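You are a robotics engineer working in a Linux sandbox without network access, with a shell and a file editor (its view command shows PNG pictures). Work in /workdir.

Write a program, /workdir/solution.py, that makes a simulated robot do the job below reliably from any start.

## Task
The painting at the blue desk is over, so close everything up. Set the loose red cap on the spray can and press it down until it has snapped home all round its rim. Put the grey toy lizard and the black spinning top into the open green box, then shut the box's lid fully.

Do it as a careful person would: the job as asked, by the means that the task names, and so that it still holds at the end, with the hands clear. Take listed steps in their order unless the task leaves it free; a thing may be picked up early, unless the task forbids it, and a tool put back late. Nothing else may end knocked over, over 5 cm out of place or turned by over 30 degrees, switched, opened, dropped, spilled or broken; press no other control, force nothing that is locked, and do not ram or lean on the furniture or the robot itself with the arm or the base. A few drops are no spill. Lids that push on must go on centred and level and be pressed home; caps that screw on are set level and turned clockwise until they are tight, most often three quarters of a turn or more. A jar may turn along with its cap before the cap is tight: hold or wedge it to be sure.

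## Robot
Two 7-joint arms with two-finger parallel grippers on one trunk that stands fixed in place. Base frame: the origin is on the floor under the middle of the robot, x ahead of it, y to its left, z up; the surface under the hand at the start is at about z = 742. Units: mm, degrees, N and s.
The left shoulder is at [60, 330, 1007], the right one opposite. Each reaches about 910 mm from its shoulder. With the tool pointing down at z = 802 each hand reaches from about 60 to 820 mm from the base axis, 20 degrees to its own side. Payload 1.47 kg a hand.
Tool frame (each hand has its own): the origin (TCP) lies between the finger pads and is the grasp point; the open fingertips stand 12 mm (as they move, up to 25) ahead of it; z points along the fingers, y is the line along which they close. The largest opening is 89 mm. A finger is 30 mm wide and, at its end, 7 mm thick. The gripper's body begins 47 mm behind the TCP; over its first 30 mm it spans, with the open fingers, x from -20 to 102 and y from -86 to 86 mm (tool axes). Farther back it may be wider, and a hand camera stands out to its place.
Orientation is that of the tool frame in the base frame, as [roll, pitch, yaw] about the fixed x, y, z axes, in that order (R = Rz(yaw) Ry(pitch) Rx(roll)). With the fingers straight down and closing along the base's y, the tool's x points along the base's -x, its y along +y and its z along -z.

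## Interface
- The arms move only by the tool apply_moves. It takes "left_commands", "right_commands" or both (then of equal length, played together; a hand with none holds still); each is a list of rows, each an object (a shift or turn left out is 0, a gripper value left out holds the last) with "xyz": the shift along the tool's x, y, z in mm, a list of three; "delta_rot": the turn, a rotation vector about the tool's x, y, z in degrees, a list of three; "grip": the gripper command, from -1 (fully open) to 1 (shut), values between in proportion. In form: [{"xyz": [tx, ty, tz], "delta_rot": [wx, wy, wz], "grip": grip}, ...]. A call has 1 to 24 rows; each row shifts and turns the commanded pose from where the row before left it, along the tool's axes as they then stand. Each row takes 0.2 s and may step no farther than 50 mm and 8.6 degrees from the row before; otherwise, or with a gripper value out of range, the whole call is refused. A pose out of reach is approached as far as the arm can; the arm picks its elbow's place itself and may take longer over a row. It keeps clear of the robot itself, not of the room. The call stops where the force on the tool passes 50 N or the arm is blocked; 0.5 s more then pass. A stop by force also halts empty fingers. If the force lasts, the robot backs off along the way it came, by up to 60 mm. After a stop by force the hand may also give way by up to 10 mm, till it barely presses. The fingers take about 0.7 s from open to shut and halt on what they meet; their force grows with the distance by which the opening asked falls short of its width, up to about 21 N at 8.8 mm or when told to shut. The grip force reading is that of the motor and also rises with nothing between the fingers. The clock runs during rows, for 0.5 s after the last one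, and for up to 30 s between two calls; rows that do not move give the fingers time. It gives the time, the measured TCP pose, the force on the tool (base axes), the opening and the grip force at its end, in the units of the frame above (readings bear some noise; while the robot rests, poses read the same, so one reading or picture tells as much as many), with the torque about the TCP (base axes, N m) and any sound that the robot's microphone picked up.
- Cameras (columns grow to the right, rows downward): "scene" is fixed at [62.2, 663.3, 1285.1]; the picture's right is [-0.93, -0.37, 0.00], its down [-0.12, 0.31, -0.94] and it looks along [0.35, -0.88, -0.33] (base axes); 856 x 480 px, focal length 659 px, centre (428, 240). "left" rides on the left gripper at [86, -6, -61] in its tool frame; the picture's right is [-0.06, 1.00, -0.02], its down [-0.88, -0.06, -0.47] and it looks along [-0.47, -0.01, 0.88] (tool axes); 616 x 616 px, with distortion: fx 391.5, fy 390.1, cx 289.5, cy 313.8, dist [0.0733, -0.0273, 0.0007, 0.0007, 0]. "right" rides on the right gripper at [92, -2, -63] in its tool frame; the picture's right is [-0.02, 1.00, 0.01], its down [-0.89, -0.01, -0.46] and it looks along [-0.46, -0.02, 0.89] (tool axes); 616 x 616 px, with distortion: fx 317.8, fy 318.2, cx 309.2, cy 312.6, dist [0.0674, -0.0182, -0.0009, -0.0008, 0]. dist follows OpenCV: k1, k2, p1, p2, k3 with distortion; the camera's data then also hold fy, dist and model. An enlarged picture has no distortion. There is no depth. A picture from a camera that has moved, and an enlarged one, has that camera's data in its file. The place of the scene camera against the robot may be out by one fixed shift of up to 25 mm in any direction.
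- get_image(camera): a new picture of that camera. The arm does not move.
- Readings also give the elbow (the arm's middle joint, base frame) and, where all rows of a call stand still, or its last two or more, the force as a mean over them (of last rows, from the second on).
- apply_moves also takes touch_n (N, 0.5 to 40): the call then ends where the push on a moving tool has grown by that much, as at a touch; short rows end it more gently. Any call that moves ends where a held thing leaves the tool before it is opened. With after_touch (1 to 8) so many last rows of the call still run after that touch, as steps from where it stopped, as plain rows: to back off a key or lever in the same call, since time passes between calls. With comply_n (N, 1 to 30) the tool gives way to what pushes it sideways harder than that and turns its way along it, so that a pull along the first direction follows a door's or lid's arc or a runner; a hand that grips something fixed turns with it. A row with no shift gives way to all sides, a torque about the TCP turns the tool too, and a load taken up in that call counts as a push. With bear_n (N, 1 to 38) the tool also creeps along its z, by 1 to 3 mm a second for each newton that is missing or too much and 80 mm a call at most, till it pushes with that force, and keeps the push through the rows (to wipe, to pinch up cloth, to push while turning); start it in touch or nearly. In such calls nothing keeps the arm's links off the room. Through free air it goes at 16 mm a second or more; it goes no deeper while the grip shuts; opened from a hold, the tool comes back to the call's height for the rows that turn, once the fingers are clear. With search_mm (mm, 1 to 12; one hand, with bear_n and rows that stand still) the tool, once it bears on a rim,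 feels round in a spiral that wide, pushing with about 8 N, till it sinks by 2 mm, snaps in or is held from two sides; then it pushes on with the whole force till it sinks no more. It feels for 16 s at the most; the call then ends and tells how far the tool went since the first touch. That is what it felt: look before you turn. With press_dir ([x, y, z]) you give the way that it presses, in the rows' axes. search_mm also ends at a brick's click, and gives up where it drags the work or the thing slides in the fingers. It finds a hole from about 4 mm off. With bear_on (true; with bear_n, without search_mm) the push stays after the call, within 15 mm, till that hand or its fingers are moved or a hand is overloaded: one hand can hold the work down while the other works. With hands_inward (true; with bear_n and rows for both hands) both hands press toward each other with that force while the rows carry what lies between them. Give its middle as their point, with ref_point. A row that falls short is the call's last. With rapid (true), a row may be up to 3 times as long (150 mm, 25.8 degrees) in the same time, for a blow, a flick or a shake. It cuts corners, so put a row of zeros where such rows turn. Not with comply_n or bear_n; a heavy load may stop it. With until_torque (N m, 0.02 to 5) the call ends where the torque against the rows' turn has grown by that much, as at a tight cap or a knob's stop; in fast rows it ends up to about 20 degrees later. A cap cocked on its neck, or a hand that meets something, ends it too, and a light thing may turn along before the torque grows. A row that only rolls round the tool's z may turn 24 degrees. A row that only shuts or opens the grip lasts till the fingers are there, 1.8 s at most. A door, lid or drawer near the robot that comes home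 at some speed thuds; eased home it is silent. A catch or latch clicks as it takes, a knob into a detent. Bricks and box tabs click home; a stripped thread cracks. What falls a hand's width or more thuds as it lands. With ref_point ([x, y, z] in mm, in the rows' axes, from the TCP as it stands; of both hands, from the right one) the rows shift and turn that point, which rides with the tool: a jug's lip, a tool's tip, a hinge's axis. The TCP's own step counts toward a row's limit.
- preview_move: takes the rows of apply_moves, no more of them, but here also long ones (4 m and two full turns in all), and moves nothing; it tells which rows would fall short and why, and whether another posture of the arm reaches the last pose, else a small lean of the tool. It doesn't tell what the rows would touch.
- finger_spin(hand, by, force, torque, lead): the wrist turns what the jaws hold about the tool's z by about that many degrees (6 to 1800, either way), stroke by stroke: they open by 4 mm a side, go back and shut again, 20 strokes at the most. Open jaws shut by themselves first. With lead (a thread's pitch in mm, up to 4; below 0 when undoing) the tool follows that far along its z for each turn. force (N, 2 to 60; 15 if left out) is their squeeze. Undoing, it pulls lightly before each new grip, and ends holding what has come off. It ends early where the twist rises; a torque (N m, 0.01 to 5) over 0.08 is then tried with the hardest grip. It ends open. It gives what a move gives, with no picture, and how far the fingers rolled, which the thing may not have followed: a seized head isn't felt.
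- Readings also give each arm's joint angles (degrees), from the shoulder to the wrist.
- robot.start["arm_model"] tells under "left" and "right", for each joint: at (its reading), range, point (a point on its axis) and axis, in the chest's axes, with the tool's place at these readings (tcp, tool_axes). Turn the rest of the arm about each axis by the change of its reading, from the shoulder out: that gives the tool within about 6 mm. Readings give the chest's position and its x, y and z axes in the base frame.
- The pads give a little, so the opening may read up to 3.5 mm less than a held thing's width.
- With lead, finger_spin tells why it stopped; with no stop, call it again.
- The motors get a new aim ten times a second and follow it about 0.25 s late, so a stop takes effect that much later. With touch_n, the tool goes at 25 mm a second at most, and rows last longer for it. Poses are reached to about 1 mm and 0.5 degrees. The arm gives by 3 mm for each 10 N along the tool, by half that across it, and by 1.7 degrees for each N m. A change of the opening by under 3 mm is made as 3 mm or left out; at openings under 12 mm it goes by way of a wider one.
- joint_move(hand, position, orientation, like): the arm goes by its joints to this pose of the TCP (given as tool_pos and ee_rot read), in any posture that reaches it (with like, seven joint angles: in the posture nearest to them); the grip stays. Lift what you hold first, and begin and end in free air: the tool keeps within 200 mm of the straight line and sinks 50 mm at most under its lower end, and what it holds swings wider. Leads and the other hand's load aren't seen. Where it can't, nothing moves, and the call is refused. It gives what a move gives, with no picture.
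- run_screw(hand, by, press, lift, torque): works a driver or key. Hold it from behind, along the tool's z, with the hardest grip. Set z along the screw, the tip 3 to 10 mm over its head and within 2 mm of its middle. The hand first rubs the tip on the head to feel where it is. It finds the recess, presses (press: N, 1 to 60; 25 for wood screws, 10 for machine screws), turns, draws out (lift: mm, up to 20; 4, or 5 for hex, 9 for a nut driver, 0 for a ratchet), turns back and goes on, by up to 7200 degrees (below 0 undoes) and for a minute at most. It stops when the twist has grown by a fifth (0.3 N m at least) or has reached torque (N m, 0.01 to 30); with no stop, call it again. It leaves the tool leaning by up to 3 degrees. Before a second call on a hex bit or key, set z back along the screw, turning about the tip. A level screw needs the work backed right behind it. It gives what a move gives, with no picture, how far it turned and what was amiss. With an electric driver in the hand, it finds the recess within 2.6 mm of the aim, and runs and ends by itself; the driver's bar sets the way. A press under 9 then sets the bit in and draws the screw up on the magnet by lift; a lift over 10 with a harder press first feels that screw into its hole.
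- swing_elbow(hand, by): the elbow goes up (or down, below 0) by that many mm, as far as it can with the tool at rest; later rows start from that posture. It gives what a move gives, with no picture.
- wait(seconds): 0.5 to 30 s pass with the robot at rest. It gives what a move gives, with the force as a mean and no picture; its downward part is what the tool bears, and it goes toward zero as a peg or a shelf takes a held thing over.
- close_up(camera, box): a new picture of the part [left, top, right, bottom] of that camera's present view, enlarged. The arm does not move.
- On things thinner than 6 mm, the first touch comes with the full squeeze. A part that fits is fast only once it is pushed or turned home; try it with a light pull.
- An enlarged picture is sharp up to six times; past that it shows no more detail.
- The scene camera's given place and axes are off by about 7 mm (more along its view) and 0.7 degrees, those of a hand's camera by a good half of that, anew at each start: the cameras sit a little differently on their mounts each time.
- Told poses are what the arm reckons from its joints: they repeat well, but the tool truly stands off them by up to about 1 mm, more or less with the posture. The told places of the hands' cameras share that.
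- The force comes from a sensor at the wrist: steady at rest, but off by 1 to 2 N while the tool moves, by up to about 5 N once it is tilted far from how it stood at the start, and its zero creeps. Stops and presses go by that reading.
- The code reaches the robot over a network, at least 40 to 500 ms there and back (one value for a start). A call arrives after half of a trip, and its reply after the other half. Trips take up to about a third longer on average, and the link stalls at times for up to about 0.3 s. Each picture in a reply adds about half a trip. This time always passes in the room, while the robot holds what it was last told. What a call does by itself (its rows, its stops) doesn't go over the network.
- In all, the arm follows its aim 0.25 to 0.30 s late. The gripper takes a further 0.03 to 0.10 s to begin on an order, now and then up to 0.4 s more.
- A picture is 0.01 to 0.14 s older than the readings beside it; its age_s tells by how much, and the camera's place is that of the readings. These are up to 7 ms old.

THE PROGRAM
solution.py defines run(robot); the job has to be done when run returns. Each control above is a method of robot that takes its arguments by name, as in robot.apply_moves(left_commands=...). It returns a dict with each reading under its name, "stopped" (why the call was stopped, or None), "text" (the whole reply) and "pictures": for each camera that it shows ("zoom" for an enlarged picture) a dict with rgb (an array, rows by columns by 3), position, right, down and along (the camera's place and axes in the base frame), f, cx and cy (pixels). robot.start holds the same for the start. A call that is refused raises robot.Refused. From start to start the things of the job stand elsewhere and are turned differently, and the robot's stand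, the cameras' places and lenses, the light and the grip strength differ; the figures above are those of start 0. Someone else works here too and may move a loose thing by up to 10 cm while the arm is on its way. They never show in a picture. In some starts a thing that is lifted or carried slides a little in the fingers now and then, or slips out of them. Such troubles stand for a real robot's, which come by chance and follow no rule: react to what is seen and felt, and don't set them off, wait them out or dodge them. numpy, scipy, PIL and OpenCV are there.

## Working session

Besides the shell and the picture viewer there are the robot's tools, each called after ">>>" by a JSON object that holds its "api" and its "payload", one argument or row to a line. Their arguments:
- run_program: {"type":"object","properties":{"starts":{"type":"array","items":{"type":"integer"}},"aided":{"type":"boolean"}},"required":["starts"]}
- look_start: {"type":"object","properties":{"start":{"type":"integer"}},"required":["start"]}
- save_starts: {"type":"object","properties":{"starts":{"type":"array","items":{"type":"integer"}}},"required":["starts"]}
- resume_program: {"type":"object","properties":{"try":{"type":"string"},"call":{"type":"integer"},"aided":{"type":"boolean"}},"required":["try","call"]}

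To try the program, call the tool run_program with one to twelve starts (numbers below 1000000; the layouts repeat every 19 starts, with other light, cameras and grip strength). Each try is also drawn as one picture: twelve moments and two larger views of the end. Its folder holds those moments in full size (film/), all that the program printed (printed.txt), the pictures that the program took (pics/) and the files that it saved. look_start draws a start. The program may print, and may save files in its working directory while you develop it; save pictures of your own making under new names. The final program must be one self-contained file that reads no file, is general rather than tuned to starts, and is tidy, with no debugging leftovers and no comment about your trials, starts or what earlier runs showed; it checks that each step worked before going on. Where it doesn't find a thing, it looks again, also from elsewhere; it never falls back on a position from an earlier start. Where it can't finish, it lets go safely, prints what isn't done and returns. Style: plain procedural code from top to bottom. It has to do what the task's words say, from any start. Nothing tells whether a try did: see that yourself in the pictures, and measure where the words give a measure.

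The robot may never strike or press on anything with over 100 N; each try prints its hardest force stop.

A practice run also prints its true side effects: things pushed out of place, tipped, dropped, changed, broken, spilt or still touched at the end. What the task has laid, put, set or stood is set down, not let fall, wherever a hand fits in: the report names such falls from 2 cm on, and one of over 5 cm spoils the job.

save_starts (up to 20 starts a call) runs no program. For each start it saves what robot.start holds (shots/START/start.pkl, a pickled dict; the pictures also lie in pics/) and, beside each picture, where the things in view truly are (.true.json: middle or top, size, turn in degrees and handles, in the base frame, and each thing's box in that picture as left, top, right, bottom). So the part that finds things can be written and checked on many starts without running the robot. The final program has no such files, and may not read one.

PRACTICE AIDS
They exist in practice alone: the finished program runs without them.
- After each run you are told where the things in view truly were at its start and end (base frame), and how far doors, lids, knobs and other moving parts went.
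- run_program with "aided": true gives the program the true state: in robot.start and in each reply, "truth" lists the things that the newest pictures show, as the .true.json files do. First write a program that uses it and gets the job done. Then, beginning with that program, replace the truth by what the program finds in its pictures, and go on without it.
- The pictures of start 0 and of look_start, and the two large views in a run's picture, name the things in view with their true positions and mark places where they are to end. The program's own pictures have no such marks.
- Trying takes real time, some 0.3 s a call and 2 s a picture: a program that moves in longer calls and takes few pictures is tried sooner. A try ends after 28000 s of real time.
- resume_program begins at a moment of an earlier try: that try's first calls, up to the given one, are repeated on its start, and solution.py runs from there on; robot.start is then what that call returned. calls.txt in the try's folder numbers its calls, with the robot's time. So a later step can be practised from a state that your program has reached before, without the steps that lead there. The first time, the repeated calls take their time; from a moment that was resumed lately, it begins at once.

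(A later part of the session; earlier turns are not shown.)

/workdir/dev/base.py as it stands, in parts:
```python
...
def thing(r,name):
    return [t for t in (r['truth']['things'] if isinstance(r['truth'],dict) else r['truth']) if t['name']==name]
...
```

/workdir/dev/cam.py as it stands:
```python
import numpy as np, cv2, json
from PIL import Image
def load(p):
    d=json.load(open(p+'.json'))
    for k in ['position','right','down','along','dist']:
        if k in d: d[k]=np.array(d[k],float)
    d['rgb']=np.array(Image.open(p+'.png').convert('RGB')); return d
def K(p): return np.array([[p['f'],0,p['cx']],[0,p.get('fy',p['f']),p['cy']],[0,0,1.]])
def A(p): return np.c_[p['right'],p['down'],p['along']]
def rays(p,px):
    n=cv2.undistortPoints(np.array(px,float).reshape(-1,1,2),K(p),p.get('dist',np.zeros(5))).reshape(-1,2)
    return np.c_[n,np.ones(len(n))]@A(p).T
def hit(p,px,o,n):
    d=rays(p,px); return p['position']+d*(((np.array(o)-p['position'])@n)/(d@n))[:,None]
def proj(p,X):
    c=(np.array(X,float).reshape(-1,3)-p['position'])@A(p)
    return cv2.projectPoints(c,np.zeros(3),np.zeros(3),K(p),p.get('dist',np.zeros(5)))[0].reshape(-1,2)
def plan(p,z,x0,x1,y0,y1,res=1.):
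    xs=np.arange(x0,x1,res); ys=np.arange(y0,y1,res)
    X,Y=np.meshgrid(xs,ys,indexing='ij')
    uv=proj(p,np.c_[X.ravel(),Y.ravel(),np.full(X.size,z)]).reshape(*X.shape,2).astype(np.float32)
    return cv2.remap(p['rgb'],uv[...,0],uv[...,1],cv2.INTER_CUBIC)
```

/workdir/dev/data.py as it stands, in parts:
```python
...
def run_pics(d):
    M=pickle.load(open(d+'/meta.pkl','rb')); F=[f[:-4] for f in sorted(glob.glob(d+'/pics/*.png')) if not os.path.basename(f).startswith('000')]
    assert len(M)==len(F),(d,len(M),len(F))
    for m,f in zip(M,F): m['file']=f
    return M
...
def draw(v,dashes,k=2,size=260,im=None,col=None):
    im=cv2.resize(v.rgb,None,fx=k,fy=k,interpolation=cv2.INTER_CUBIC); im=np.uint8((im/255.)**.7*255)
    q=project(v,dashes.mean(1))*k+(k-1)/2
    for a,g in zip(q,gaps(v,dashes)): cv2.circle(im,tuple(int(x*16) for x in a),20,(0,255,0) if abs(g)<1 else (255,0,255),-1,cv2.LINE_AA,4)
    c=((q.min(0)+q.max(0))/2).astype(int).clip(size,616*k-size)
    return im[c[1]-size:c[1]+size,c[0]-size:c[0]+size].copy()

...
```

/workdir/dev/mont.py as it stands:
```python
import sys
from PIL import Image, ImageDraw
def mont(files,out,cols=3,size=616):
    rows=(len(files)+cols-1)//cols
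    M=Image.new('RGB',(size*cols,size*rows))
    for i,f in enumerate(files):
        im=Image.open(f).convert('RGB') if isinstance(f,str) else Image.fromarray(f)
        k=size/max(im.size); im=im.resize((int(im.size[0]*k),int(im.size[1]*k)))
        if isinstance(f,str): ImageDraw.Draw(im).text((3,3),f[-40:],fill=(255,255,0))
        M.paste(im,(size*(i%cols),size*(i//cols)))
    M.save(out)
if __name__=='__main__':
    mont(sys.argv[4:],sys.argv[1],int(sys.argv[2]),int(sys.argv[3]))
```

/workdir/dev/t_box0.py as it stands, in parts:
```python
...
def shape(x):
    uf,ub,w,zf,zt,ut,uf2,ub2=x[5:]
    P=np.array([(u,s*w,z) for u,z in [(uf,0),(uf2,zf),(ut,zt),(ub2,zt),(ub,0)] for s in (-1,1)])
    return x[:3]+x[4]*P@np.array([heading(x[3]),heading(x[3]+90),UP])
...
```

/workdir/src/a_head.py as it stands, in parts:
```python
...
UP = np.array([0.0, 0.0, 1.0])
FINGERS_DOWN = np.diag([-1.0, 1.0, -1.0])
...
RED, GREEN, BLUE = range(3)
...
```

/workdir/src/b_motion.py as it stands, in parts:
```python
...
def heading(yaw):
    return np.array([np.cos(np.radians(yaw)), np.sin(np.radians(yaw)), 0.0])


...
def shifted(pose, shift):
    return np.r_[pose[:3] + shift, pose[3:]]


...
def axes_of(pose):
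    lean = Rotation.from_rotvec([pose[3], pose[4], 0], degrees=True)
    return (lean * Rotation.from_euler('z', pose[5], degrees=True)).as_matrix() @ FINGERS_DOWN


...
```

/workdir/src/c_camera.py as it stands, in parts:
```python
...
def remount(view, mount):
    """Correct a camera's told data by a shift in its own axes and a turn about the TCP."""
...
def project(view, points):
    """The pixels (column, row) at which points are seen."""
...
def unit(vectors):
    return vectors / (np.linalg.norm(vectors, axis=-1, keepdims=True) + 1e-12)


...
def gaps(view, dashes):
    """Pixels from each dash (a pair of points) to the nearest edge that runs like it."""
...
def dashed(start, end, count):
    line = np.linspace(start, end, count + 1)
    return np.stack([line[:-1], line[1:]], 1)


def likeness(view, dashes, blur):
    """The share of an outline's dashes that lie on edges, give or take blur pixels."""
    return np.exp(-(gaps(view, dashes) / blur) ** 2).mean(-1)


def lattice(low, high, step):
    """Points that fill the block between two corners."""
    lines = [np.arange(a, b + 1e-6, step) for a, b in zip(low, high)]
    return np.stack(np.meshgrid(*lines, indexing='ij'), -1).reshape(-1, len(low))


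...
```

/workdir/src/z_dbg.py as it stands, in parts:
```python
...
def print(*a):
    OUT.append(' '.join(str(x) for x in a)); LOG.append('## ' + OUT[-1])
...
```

View /workdir/v/a.png

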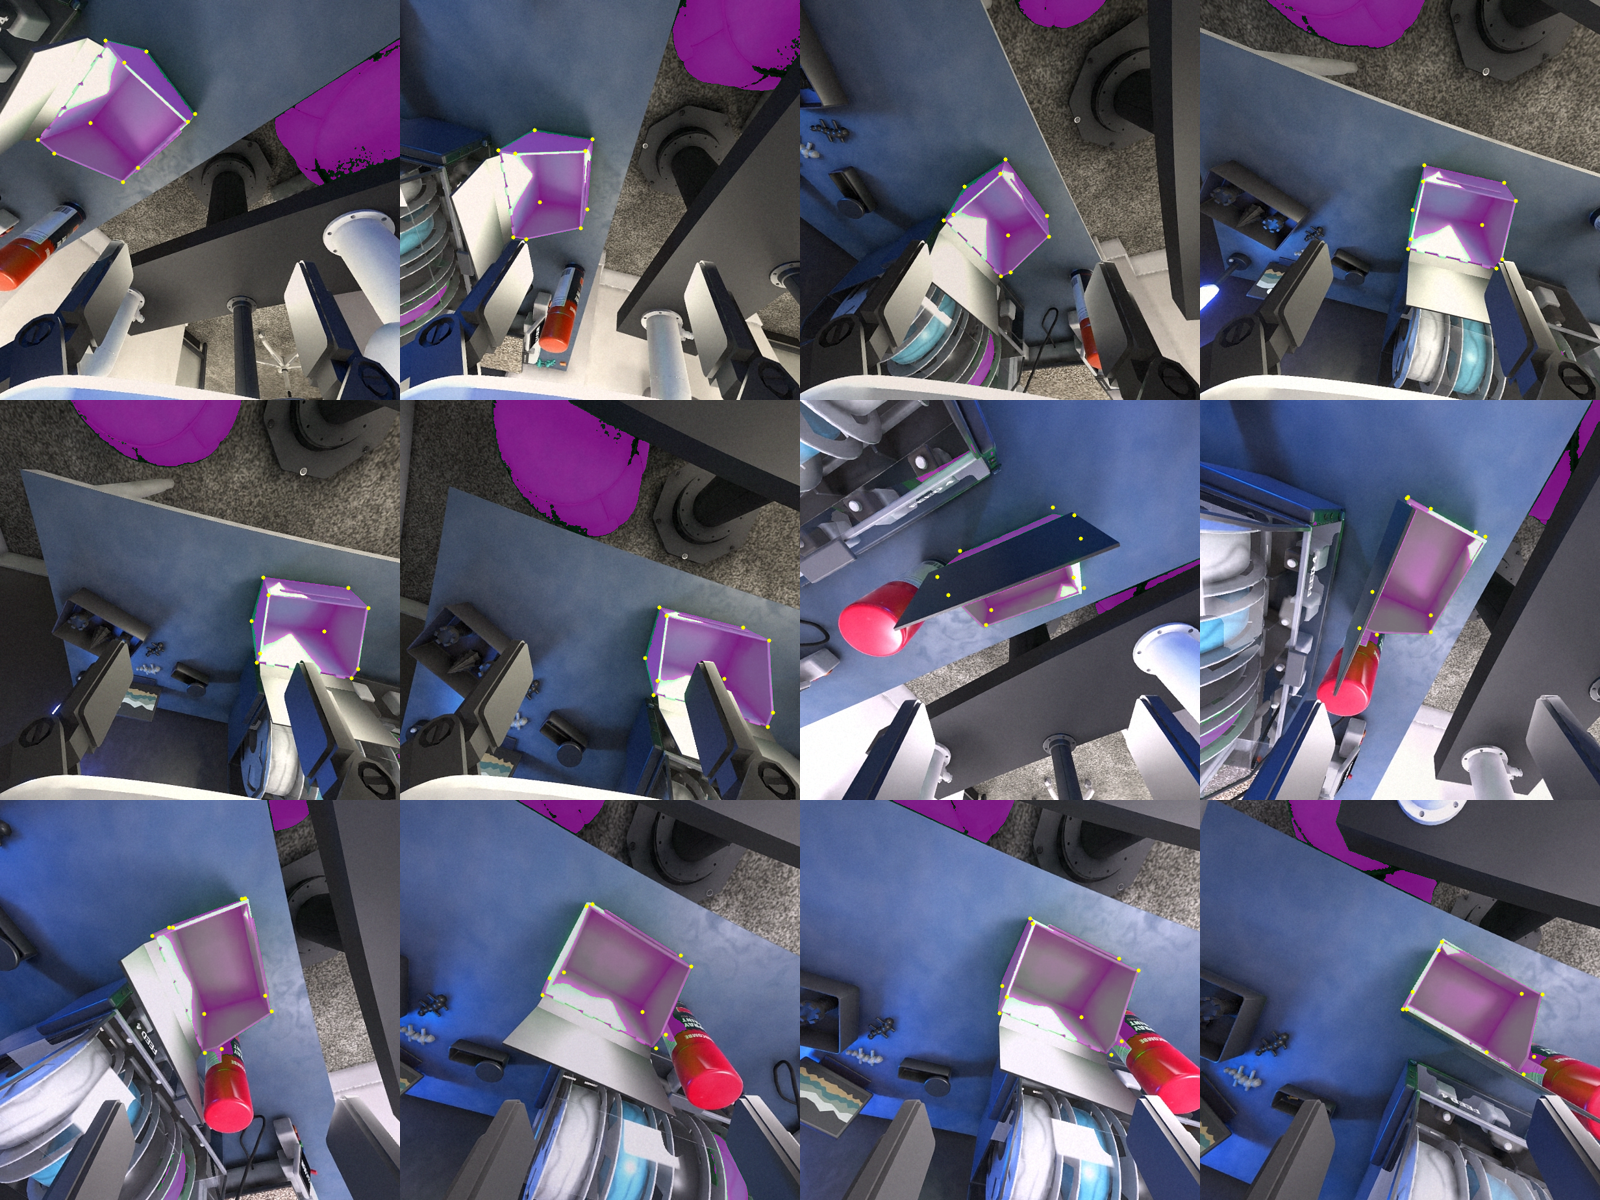

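```bash
cd /workdir; cat > src/c_shapes.py <<'E'


# ---------------------------------------------------------------- fitting shapes to pictures
# A thing is [x, y, z, lean_x, lean_y, yaw, scale]: how a model of it stands in the room.

def upright(place, yaw=0.0, scale=1.0):
    return np.r_[place, 0, 0, yaw, scale]


def placed(thing, points):
    return thing[:3] + thing[6] * np.dot(points, FINGERS_DOWN @ axes_of(thing).T)


def relative(thing, points):
    return (points - thing[:3]) @ axes_of(thing) @ FINGERS_DOWN / thing[6]


def bearing(way):
    return np.degrees(np.arctan2(way[1], way[0]))


def ring(radius, height, angles=range(0, 360, 20)):
    return np.array([[radius * heading(a + side) + height * UP for side in (-1, 1)] for a in angles])


def fit_thing(views, misses_in, guess, spread, coarse, mount):
    """Fit a thing to all views; give it and the share of each view that agrees.
    Given the camera's mount, the turn of that is put right along with it."""
    def misses(values):
        if mount is not None:
            mount[3:] = values[7:]
            for view in views:
                remount(view, mount)
        return [misses_in(number, values[:7]) for number in range(len(views))]

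    if mount is not None:
        guess, spread = np.r_[guess, mount[3:]], np.r_[spread, 0.3, 0.3, 0.2]
    values = fit(lambda v: np.concatenate(misses(v)), guess, spread, coarse, 1)
    return values[:7], np.array([np.sum(np.abs(m) < 1.5) / max(len(m), 12) for m in misses(values)])


def fit_outline(views, outline, guess, spread, mount=None):
    """Fit a thing by its edges; outline(eye) gives the model's dashes as seen from there."""
    dashes = [outline(relative(guess, view.place)) for view in views]
    return fit_thing(views, lambda n, thing: gaps(views[n], placed(thing, dashes[n])),
                     guess, spread, 4, mount)


def seek_outline(views, outline, guesses, shifts, spread):
    """Try each guess at each shift, fit the likeliest, and give the best fit."""
    score = np.array([sum(likeness(view, shifts[:, None, None] + placed(
        guess, outline(relative(guess, view.place))[::2]), 3) for view in views)
        for guess in guesses])
    fits = []
    for _ in range(5):
        guess, shift = np.unravel_index(score.argmax(), score.shape)
        fits.append(fit_outline(views, outline, shifted(guesses[guess], shifts[shift]), spread))
        score[guess, np.linalg.norm(shifts - shifts[shift], axis=1) < 7] = 0
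    return max(fits, key=lambda found: found[1].sum())


def seen_in(view, image, points):
    """What an image of the view holds at these points; zero beyond its borders."""
    pixels = np.moveaxis(project(view, points)[..., ::-1], -1, 0)
    return ndimage.map_coordinates(np.float32(image), pixels, order=0)


def coloured(view, channel):
    """Where red or green clearly outweighs the other two colours."""
    rgb = cv2.GaussianBlur(np.float32(view.rgb), (0, 0), 1)
    return 0.83 * rgb[..., channel] - 12 > np.delete(rgb, channel, 2).max(2)


def most_coloured(views, channel, places, body):
    """The one of these places round which the points of body show the colour most."""
    score = sum(seen_in(view, coloured(view, channel), places[:, None] + body).mean(1)
                for view in views)
    near = np.linalg.norm(places - places[score.argmax()], axis=1) < 40
    return places[near & (score >= 0.95 * score.max())].mean(0)
E
cd dev; export OMP_NUM_THREADS=1; cat > t_box1.py <<'E'
from data import *
MO=pickle.load(open('mounts.pkl','rb')); MS=pickle.load(open('mounts_sift.pkl','rb')); MJ=pickle.load(open('mounts_joint.pkl','rb'))
def outline(eye,p):
    uf,ub,w,zf,zt,ut,t,tf,tb=p
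    def rim(uf,ub,w,zf): return np.array([(uf,-w,zf),(ut,-w,zt),(ub,-w,zt),(ub,w,zt),(ut,w,zt),(uf,w,zf),(uf,-w,zf)])
    o,i=rim(uf,ub,w,zf),rim(uf+tf,ub-tb,w-t,zf+.6*tf)
    L=[dashed(r[k],r[k+1],n) for r in (o,i) for k,n in enumerate((8,2,8,2,8,8))]
    for a,b,seen in ((0,2,eye[1]<-85),(2,3,eye[0]>60),(3,5,eye[1]>85),(5,6,eye[0]<-60)):
        if seen: L+=[dashed(o[a],o[a]*[1,1,0],4),dashed(o[b],o[b]*[1,1,0],4),dashed(o[a]*[1,1,0],o[b]*[1,1,0],10)]
    return np.concatenate(L)
ims=[];A=[]; p0=np.array([-55,52,78,65,117,29,3.5,3.5,3.5])
for it in range(2):
  A=[]
  for d in sorted(glob.glob('/workdir/runs/015_*')):
    mo=MO[d,'right'].copy(); V=[view(m,mo) for m in run_pics(d) if m['hand']=='right' and m['tag'] in ('survey','inside','lid_open','box_side','box_front')]
    T=V[5].truth; b=T['green parts box inside']; g=upright(np.r_[b['top'][:2],T['green parts box']['foot_top_z'][0]],b['yaw']+90,T['green parts box']['size'][0]/158)
    E=[relative(g,v.place) for v in V]
    def res(x): return np.concatenate([gaps(remount(v,np.r_[mo[:3],x[7:10]]),placed(x[:7],outline(e,x[10:]))) for v,e in zip(V,E)])
    x=fit(res,np.r_[g,mo[3:],p0],[0,0,0,0,0,.5,0,.3,.3,.3]+[2]*9,3,.8); mo[3:]=x[7:10]; MJ[d,'right']=mo; A.append(x[10:])
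    if it: print(d[-7:],x[10:],np.mean(np.abs(res(x))<1).round(2),mo[3:]*10,MS[d,'right'][3:]*10)
    if it and d[-2:] in ('t4','14'): ims+=[draw(V[k],placed(x[:7],outline(E[k],x[10:])),2,280) for k in (1,4,8)]
  p0=np.median(A,0); print(p0)
pickle.dump(MJ,open('mounts_joint.pkl','wb'))
mont(ims,'/workdir/v/a.png',3,520)
E
python t_box1.py
```

```text
[-56.1  51.6  78.6  65.4 117.8  28.5   3.5   2.6   2.6]
_start0 [-55.5  52.5  79.   63.7 116.7  28.5   3.8   2.8   2.6] 0.67 [-1.3  0.3  3.6] [-0.1 -2.1  4.4]
_start1 [-56.8  51.   78.5  65.3 117.5  28.6   3.1   2.8   3.1] 0.67 [ 2.5 -0.   0.1] [ 3.1 -3.7  2.5]
start10 [-55.2  50.2  78.6  65.7 118.7  28.8   3.5   0.7   0.3] 0.54 [ 3.4  1.4 -2.4] [ 2.4 -1.3  1.7]
start11 [-56.3  51.3  78.9  65.9 118.2  27.9   3.6   2.7   2.5] 0.63 [-0.2  1.8  3.6] [-2.6  1.5  2.3]
start14 [-56.1  51.6  78.6  64.9 117.2  28.2   3.7   2.5   3.2] 0.76 [-0.2 -2.1 -1.8] [-2.1 -0.4 -3.4]
_start4 [-56.4  51.1  79.   64.9 118.3  27.9   3.    2.5   2. ] 0.55 [-0.   0.  -1.3] [ 3.2 -1.1 -1.5]
_start5 [-56.   52.1  78.6  65.4 118.1  27.7   3.3   2.7   2.5] 0.64 [-1.4 -2.   0.4] [-0.8 -3.6  3.1]
_start6 [-57.2  50.9  78.8  65.  117.   28.    3.7   2.4   0.7] 0.7 [-2.3 -3.   1. ] [-1.9 -5.6 -0. ]
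[-56.2  51.2  78.7  65.1 117.8  28.1   3.6   2.6   2.5]
```

View /workdir/v/a.png

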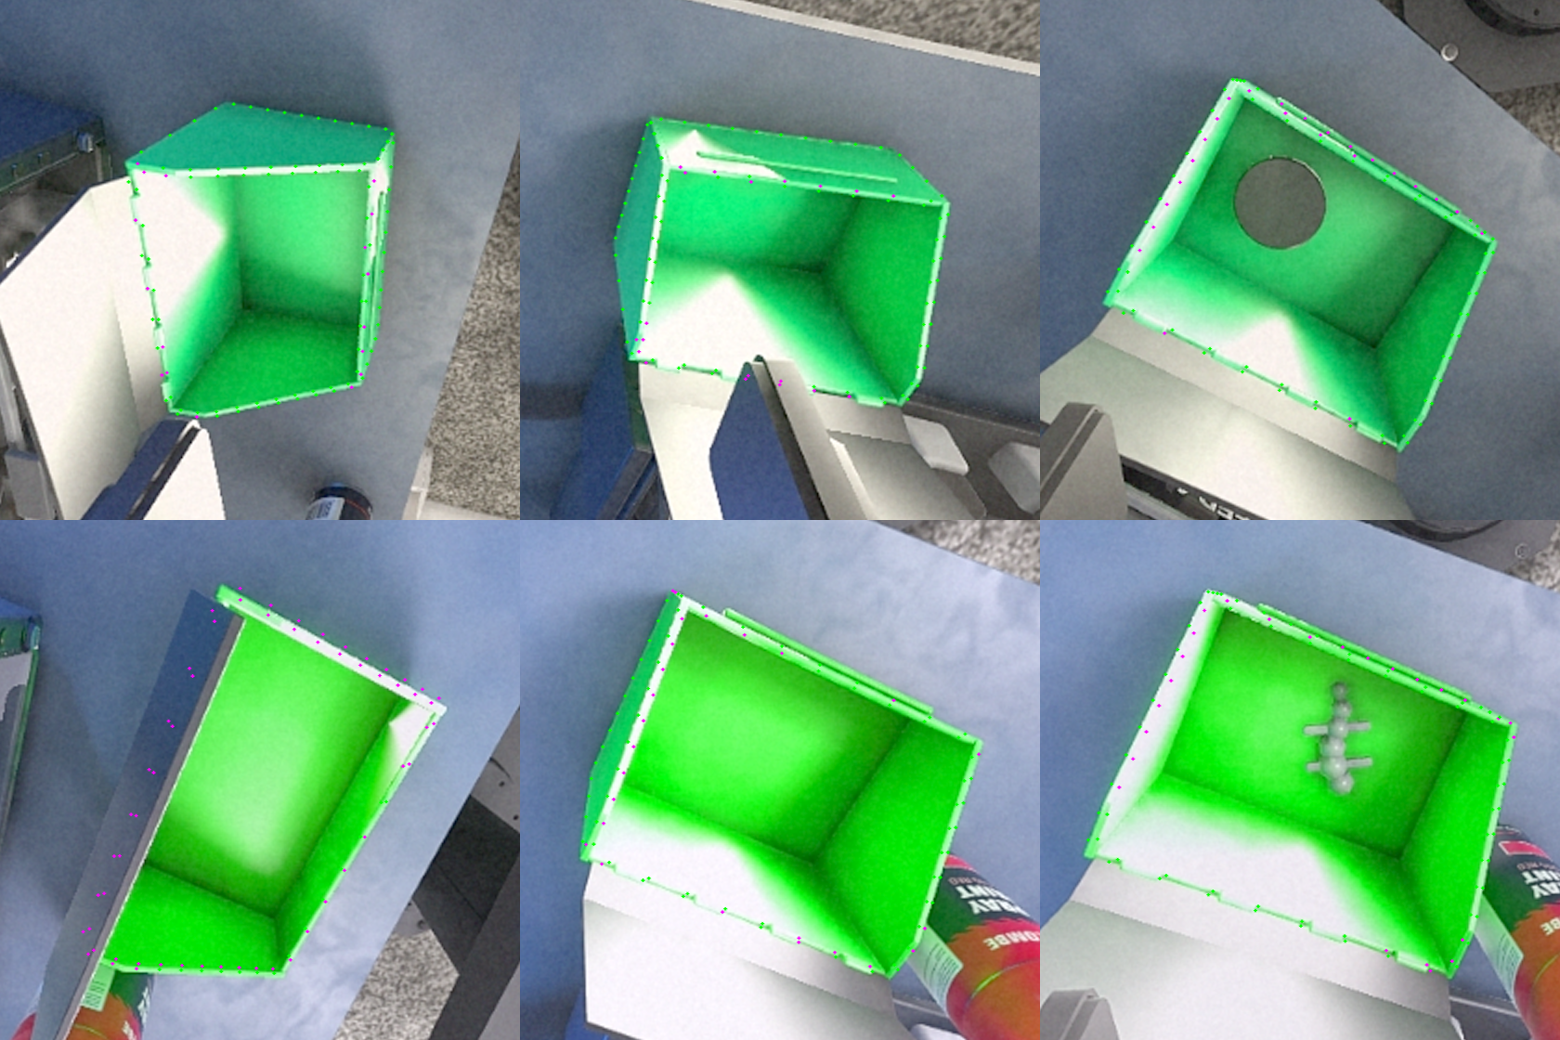

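```bash
cd /workdir/dev; export OMP_NUM_THREADS=1; cat > t_top0.py <<'E'
from data import *
MO=pickle.load(open('mounts.pkl','rb')); MJ={**MO,**pickle.load(open('mounts_joint.pkl','rb'))}
R=np.arange(18,30,.25); Z=np.arange(-16,8,.5); acc=np.zeros((2,len(Z),len(R))); n=0; ims=[]
for d in sorted(glob.glob('/workdir/runs/01[35]_*')):
    for m in run_pics(d):
        t=m['truth'].get('spinning top')
        if m['hand']!='right' or not t: continue
        if m['tag'] in ('spinning top_front','spinning top_hover','spinning top_low','toys') and t['tilt']<5 and '015' in d:
            v=view(m,MJ[d,'right']); c=np.r_[t['centre'][:2],t['foot_top_z'][1]]; a=bearing(v.place-c); n+=1
            for k in (0,1):
                A=ring(1,0,a+180*k+np.arange(-80,81,20))
                acc[k]+=likeness(v,c+(R[None,:,None,None,None]*A+Z[:,None,None,None,None]*UP),1)
        if (t['tilt']>40 and m['width']>80) or (d[-2:] in ('14',) and m['tag'] in ('spinning top_low','spinning top_at','spinning top_held','box_side') and t['tilt']<20):
            v=view(m,MJ[d,'right']); c=project(v,np.array(t['centre'])); dist=np.linalg.norm(v.place-t['centre']); s=int(v.lens[0,0]*60/dist)
            if c.min()>s and c.max()<616-s:
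                c=c.astype(int); ims.append(np.uint8((v.rgb[c[1]-s:c[1]+s,c[0]-s:c[0]+s]/255)**.6*255)); print(d[-10:],m['tag'],t['centre'],t['tilt'],t['yaw'],t['foot_top_z'],int(dist))
acc/=n
for k in (0,1):
    pk=np.argwhere((acc[k]==ndimage.maximum_filter(acc[k],5))&(acc[k]>.2))
    print([(float(R[j]),float(Z[i]),int(acc[k,i,j]*100)) for i,j in pk])
mont(ims,'/workdir/v/a.png',6,260)
E
python t_top0.py
```

```text
013_start0 lost [492.0, -308.0, 760.0] 71 -81.0 [723.0, 798.0] 336
013_start0 spinning top_front [492.0, -308.0, 760.0] 71 -81.0 [723.0, 798.0] 248
013_start0 spinning top_mid [492.0, -308.0, 760.0] 71 -81.0 [723.0, 798.0] 232
013_start0 spinning top_hover [492.0, -308.0, 760.0] 71 -81.0 [723.0, 798.0] 177
013_start0 inside [490.0, -301.0, 760.0] 71 -81.0 [727.0, 793.0] 405
015_start1 lost [548.0, -442.0, 773.0] 160 -8.0 [740.0, 806.0] 277
015_start1 lost [548.0, -442.0, 773.0] 160 -8.0 [740.0, 806.0] 456
015_start1 lost [548.0, -442.0, 773.0] 160 -8.0 [740.0, 806.0] 434
015_start1 toys [548.0, -442.0, 773.0] 160 -8.0 [740.0, 806.0] 323
015_start1 toys [548.0, -442.0, 773.0] 160 -8.0 [740.0, 806.0] 306
015_start1 toys [548.0, -442.0, 773.0] 160 -8.0 [740.0, 806.0] 341
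015_start1 spinning top_front [548.0, -442.0, 773.0] 160 -8.0 [740.0, 806.0] 224
015_start1 spinning top_hover [548.0, -442.0, 773.0] 160 -8.0 [740.0, 806.0] 197
015_start1 lid_open [548.0, -442.0, 773.0] 160 -8.0 [740.0, 806.0] 387
015_start1 lid_shut [548.0, -442.0, 773.0] 160 -8.0 [740.0, 806.0] 388
15_start14 spinning top_low [759.0, -176.0, 773.0] 0 -49.0 [751.0, 796.0] 146
15_start14 spinning top_at [759.0, -176.0, 773.0] 0 -49.0 [751.0, 796.0] 131
15_start14 spinning top_held [760.0, -176.0, 813.0] 0 -49.0 [790.0, 835.0] 132
15_start14 box_side [486.0, -239.0, 895.0] 10 -81.0 [867.0, 923.0] 131
[(19.5, -11.5, 27), (23.75, -7.5, 48), (25.0, -1.5, 42), (23.75, 0.0, 49)]
[(24.25, -1.0, 53)]
```

View /workdir/v/a.png

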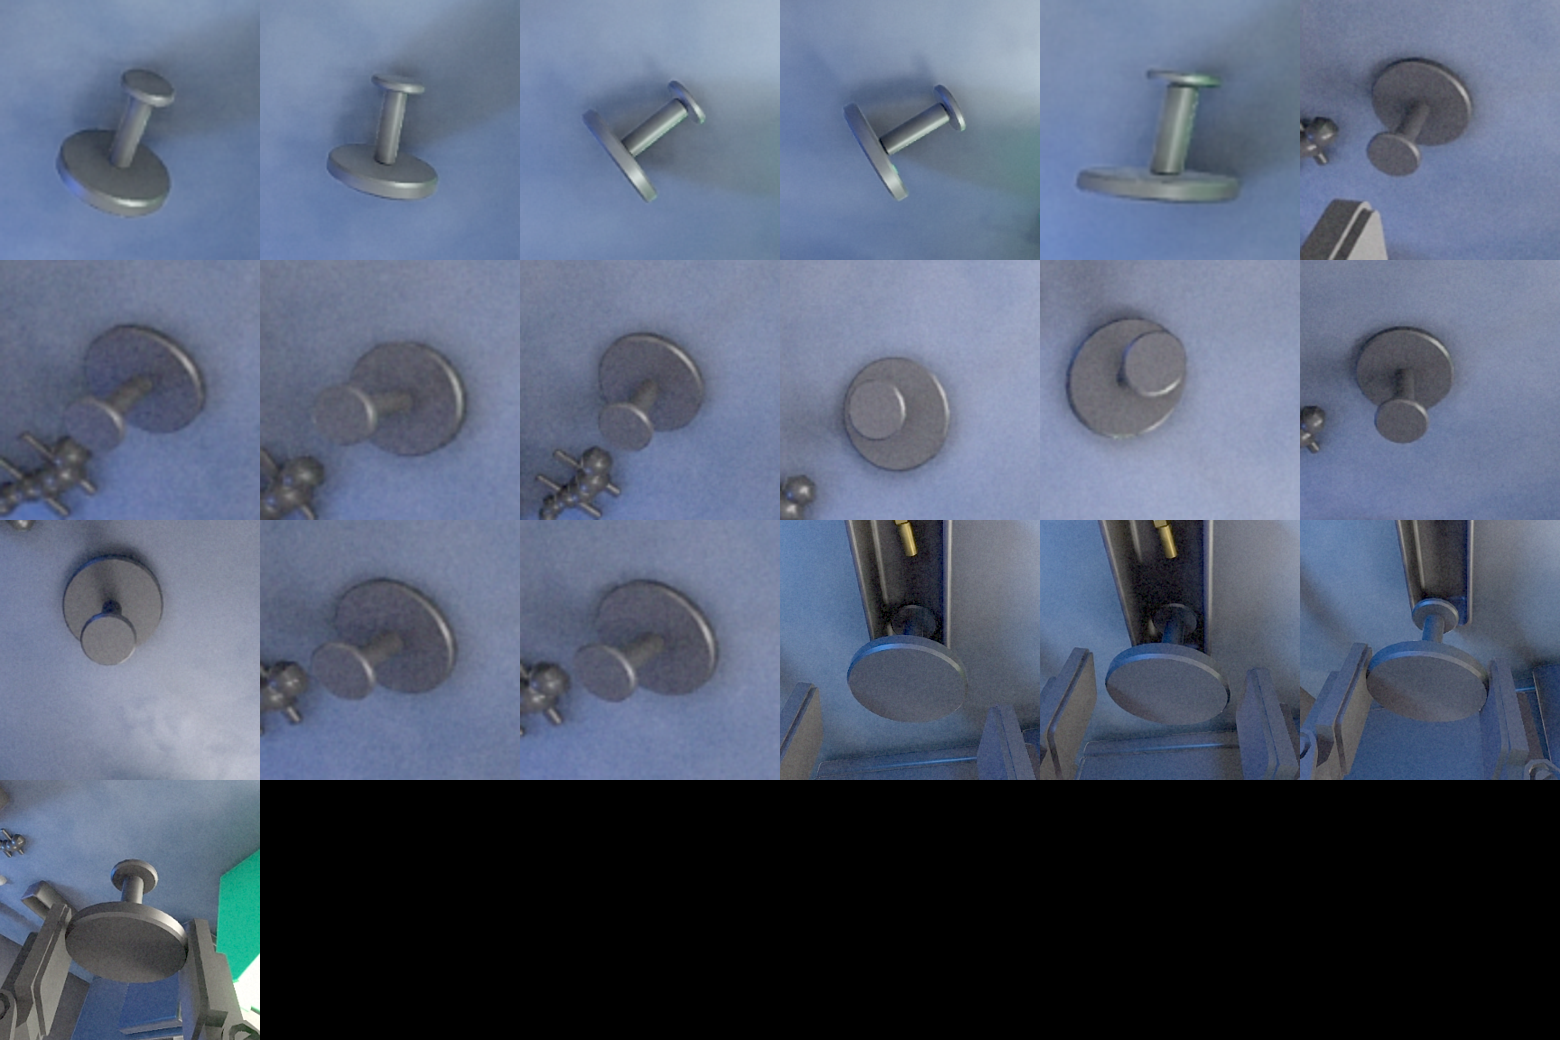

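```bash
cd /workdir; python - <<'E'
import numpy as np
# lizard model in its own frame: x toward the head
B=np.array([(598,310),(520,378),(432,390),(345,388),(255,388),(173,420),(467,188),(556,488),(302,242),(394,543)],float)
xy=(B[:,::-1]-np.array([360,400]))/8
a=np.radians(108); L=xy@np.array([[np.cos(a),np.sin(a)],[-np.sin(a),np.cos(a)]]).T
print(L.round(1))
E
cat > src/c_things.py <<'E'


# ---------------------------------------------------------------- finding the things
# The models of the cap and the can are in units of their diameter, the others in mm.

CAP_HEIGHT, CAN_HEIGHT, CAN_SEAT = 0.78, 2.7, 2.23
AROUND = np.array([heading(angle) for angle in range(0, 360, 10)])
CAP = np.concatenate([radius * AROUND + height * UP for radius, height in (
    (0.5, 0), (0.497, 0.677), (0.49, 0.711), (0.471, 0.739), (0.443, 0.758), (0.409, 0.765),
    (0.2, 0.775))])


def cap_reach(view, cap):
    """How far the red blob at the cap's place reaches each way; NaN where that is not seen."""
    blobs = ndimage.label(coloured(view, RED))[0]
    hits = np.int32(seen_in(view, blobs, placed(cap, CAP * 0.6 + 0.15 * UP)))
    if np.mean(hits > 0) < 0.3:
        return np.full(len(AROUND), np.nan)
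    pixels = np.argwhere(blobs == np.bincount(hits[hits > 0]).argmax())[:, ::-1]
    reach = pixels @ AROUND[:, :2].T
    outermost = pixels[reach.argmax(0)]
    within = np.all((outermost > 1) & (outermost < np.array(blobs.shape[::-1]) - 2), axis=1)
    return np.where(within, reach.max(0) + 0.3, np.nan)


def fit_cap(views, guess, spread, mount=None):
    reaches = [cap_reach(view, guess) for view in views]

    def misses_in(number, cap):
        misses = (project(views[number], placed(cap, CAP)) @ AROUND[:, :2].T).max(0) - reaches[number]
        return misses[np.isfinite(misses)]

    return fit_thing(views, misses_in, guess, spread, 25, mount)


def can_outline(eye):
    facing = bearing(eye)
    half = np.degrees(np.arccos(min(0.49 / np.hypot(*eye[:2]), 1)))
    dashes = [ring(*at) for at in ((0.475, 2.225), (0.383, 2.355), (0.243, 2.49), (0.125, 2.66))]
    if half > 45:
        dashes += [ring(0.49, height, facing + np.linspace(-half, half, 8)) for height in (0.05, 1.98)]
        dashes += [dashed(0.2 * UP, 2 * UP, 12) + 0.49 * heading(facing + s * half) for s in (-1, 1)]
    return np.concatenate(dashes)


def box_outline(eye):
    """The box's x points to its hinge. Its rim slopes down toward the front."""
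    outer, inner = (np.array([(front, -side, low), (28, -side, 118), (back, -side, 118),
                              (back, side, 118), (28, side, 118), (front, side, low),
                              (front, -side, low)])
                    for front, back, side, low in ((-56.2, 51.2, 78.7, 65), (-53.6, 48.7, 75.1, 66.6)))
    dashes = [dashed(rim[k], rim[k + 1], count)
              for rim in (outer, inner) for k, count in enumerate((8, 2, 8, 2, 8, 8))]
    for ends, faces_eye in (([0, 2], eye[1] < -85), ([2, 3], eye[0] > 60),
                            ([3, 5], eye[1] > 85), ([5, 6], eye[0] < -60)):
        if faces_eye:
            tops, feet = outer[ends], outer[ends] * [1, 1, 0]
            dashes += [dashed(*feet, 10), dashed(tops[0], feet[0], 4), dashed(tops[1], feet[1], 4)]
    return np.concatenate(dashes)


def top_outline(eye):
    """The top is a disc round the origin, with a stem and a small foot below it."""
    facing, side = bearing(eye), 1 if eye[2] > 0 else -1
    under = np.concatenate([ring(11, -39.5, range(0, 360, 45))] + [
        dashed(-10 * UP, -34 * UP, 4) + 4.6 * heading(facing + turn) for turn in (-90, 90)])
    crossing = under[:, 0] + (eye - under[:, 0]) * under[:, 0, 2:] / (under[:, 0, 2:] - eye[2])
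    shown = (np.linalg.norm(crossing, axis=1) > 27) | (side < 0)
    return np.r_[ring(24.3, 3.2 * side, range(0, 360, 10)),
                 ring(24.3, -3.2 * side, facing + np.linspace(-75, 75, 12)), under[shown]]


def search_cap(views, places, mount):
    guess = upright(most_coloured(views, RED, places, 45 * CAP[::7] + 8 * UP), 0, 65)
    return fit_cap(views, guess, [15, 15, 10, 0, 0, 0, 5], mount)


def search_can(views, places, diameter):
    """The red band under the can's dome narrows the search."""
    score = 0
    for view in views:
        band = places + diameter * (0.5 * unit((view.place - places) * [1, 1, 0]) + 2.1 * UP)
        score = score + seen_in(view, ndimage.maximum_filter(coloured(view, RED), 21), band)
    guesses = [upright(places.mean(0) + rise * UP, 0, diameter) for rise in (-5, 0, 5)]
    shifts = places[score >= score.max() - 1] - places.mean(0)
    return seek_outline(views, can_outline, guesses, shifts, [4, 4, 4, 0, 0, 0, 1])


def search_box(views, places):
    place = most_coloured(views, GREEN, places, lattice([-45, -75, 10], [45, 75, 70], 30))
    guesses = [upright(place, yaw, 1.01) for yaw in range(-30, 31, 4)]
    shifts = lattice([-36, -36, 0], [36, 36, 0], 3)
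    return seek_outline(views, box_outline, guesses, shifts, [4, 4, 1, 0, 0, 3, 0.03])
E
cd dev; export OMP_NUM_THREADS=1; cat > t_find.py <<'E'
from data import *
MO=pickle.load(open('mounts.pkl','rb')); MJ=pickle.load(open('mounts_joint.pkl','rb'))
for d in sorted(glob.glob('/workdir/runs/01[45]_*')):
    M=run_pics(d); mo=MO[d,'left'].copy(); V=[view(m,mo) for m in M if m['hand']=='left'][:6]; T=V[-1].truth
    desk=T['spray can']['foot_top_z'][0]; D=T['spray can']['size'][2]/2.7; t=time.time()
    cap,q=search_cap(V,lattice([200,-200,745],[620,400,745],8),mo); t1=time.time()
    print(d[-7:],'cap',cap[[0,1,2,6]]-np.r_[T['lid']['centre'][:2],desk,D],q,end=' ')
    can,q=search_can(V,lattice([200,-200,cap[2]],[620,400,cap[2]],3),cap[6]); t2=time.time()
    print('can',can[[0,1,2,6]]-np.r_[T['spray can']['centre'][:2],desk,D],q)
    mo=MO[d,'right'].copy(); V=[view(m,mo) for m in M if m['hand']=='right'][:6]; T=V[-1].truth
    b=T['green parts box inside']; g=upright(np.r_[b['top'][:2],desk],b['yaw']+90,T['green parts box']['size'][0]/158)
    box,q=search_box(V,lattice([230,-400,desk],[600,100,desk],10))
    box2,q2=fit_outline(V,box_outline,box,[4,4,1,0,0,3,.03],mo)
    print('     box',(most_coloured(V,GREEN,lattice([230,-400,desk],[600,100,desk],10),lattice([-45, -75, 10], [45, 75, 70], 30))-g[:3])[:2],((box2-g)*[1,1,1,1,1,1,100])[[0,1,2,5,6]],q2,mo[3:]*10,'%.1f %.1f %.1f'%(t1-t,t2-t1,time.time()-t2))
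E
python t_find.py
```

```text
[[ 25.5  -1.7]
 [ 13.6  -6.8]
 [  2.6  -4.8]
 [ -7.6  -1.2]
 [-18.3   2.3]
 [-29.3   1.6]
 [ 14.6  17.9]
 [ 13.6 -21.2]
 [ -7.1  17.8]
 [ -7.8 -21.5]]
start14 cap [ 0.6  0.2 -0.3  0.6] [0.9 1.  1.  0.9 1.  0.9] can [-29.9 -17.2   3.8   0.4] [0.3 0.3 0.3 0.4 0.  0. ]
     box [ 11.  -28.3] [ 1.4  0.8 -0.6 -0.7  0.1] [0.6 0.2 0.4 0.3 0.6 0. ] [-1.3 -1.8 -2. ] 0.3 0.8 3.2
start16 cap [-1.9  0.4  1.3 -1.5] [1.  1.  1.  0.7 0.9 0.9] can [ 1.  -0.1  5.2 -1.6] [0.4 0.7 0.6 0.8 0.5 0.2]
     box [  9.7 -23. ] [-0.8  1.  -0.4 -0.3  0.3] [0.4 0.3 0.5 0.4 0.5 0. ] [-1.9 -1.3  0.6] 0.3 0.9 3.3
_start2 cap [-0.5  0.5  2.4 -0.7] [1.  1.  1.  0.8 1.  1. ] can [ 0.7  0.6  1.3 -0.1] [0.8 0.7 0.4 0.8 0.7 0.3]
     box [ 4.8 -6.8] [ 1.2  0.9 -0.  -0.1  1. ] [0.5 0.  0.2 0.2 0.5 0. ] [ 2.  -0.8  1. ] 0.3 0.9 3.2
_start3 cap [-0.6  0.2  3.1 -1.3] [0.9 1.  0.6 0.7 0.9 0.9] can [ 0.1  7.   8.9 -1.5] [0.4 0.6 0.4 0.4 0.2 0.1]
     box [ -3. -19.] [ 0.9  1.5 -0.5 -0.4  0.8] [0.6 0.2 0.5 0.3 0.6 0. ] [ 3.9 -2.2 -2.6] 0.3 0.9 3.1
_start0 cap [-0.7  0.1  5.1 -0.9] [1.  1.  1.  0.9 0.8 0.7] can [-0.8  0.7  3.9 -0.6] [0.7 0.6 0.8 0.8 0.9 1. ]
     box [-5. 14.] [ 1.4  0.2 -3.   0.4  0.9] [0.6 0.7 0.9 0.9 0.9 0.8] [ 0.3 -0.9  4.6] 0.3 0.9 3.3
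_start1 cap [ 0.3 -0.2  1.5  0. ] [1. 1. 1. 1. 1. 1.] can [ 76.1 289.1   6.7  -0.1] [0.2 0.1 0.1 0.2 0.2 0.1]
     box [-0.5 10. ] [ 0.2 -1.8 -0.5 -0.7  1.7] [0.6 0.6 0.7 0.7 0.8 0.6] [ 3.1 -0.6  1.1] 0.3 0.9 3.1
start10 cap [ 0.5  0.6  3.4 -1.6] [1.  0.8 0.9 1.  0.9 0.8] can [ 0.7  0.2  1.7 -0.3] [0.8 0.8 0.9 0.8 0.8 0.8]
     box [-0.4 18.9] [ 2.1 -0.6  4.9 -0.3 -1.3] [0.6 0.7 0.8 0.9 0.9 0.8] [0.9 0.9 0.7] 0.3 0.9 3.5
start11 cap [ 0.2 -0.5  1.3  0.6] [1.  1.  1.  0.8 0.8 1. ] can [-1.2  0.7  3.2 -0.1] [0.5 0.6 0.7 0.7 0.7 0.7]
     box [-3.7 22.9] [ 0.2  3.8  0.3  0.3 -2.1] [0.5 0.5 0.6 0.6 0.5 0.5] [-1.4  1.9  6.2] 0.3 1.0 3.1
start14 cap [-0.3  0.1  1.   0.8] [1.  1.  1.  1.  1.  0.9] can [-0.1 -0.6  1.  -0.5] [0.8 0.8 0.8 0.9 0.8 0.8]
     box [-3. 23.] [ 0.7  0.6 -2.6 -0.6  0.4] [0.8 0.9 0.9 0.9 0.9 0.8] [ 0.5 -2.7 -0.3] 0.3 1.0 3.7
_start4 cap [ 0.4  0.3  4.2 -1.1] [1.  1.  1.  0.9 0.7 0.7] can [ 0.3  1.1  4.  -1. ] [0.7 0.8 0.7 0.8 0.4 0.6]
     box [-5.7 17.9] [-0.8  1.2  1.8  0.8  0. ] [0.5 0.5 0.7 0.8 0.9 0.5] [ 0.2  4.5 -2.5] 0.3 1.0 3.3
_start5 cap [-0.4  0.1  3.7 -1. ] [1.  1.  1.  1.  0.9 0.8] can [-0.1  1.1  0.4 -0.4] [0.7 0.8 0.9 0.8 0.8 0.9]
     box [-1.3 11.7] [ 0.7  0.6 -0.4  0.1  0.3] [0.6 0.6 0.8 0.9 0.9 0.7] [-1.6 -1.6  2.2] 0.3 1.0 3.3
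_start6 cap [-0.3 -0.9  4.3 -1.2] [1.  1.  0.9 0.9 0.8 0.6] can [ 0.6  0.1  3.9 -0.7] [0.8 0.6 0.9 0.8 0.8 0.9]
     box [-8. 16.] [-0.5 -0.1  0.5  0.3 -0. ] [0.7 0.6 0.7 0.9 0.8 0.7] [-2.8 -3.3  2. ] 0.3 1.0 3.3
```

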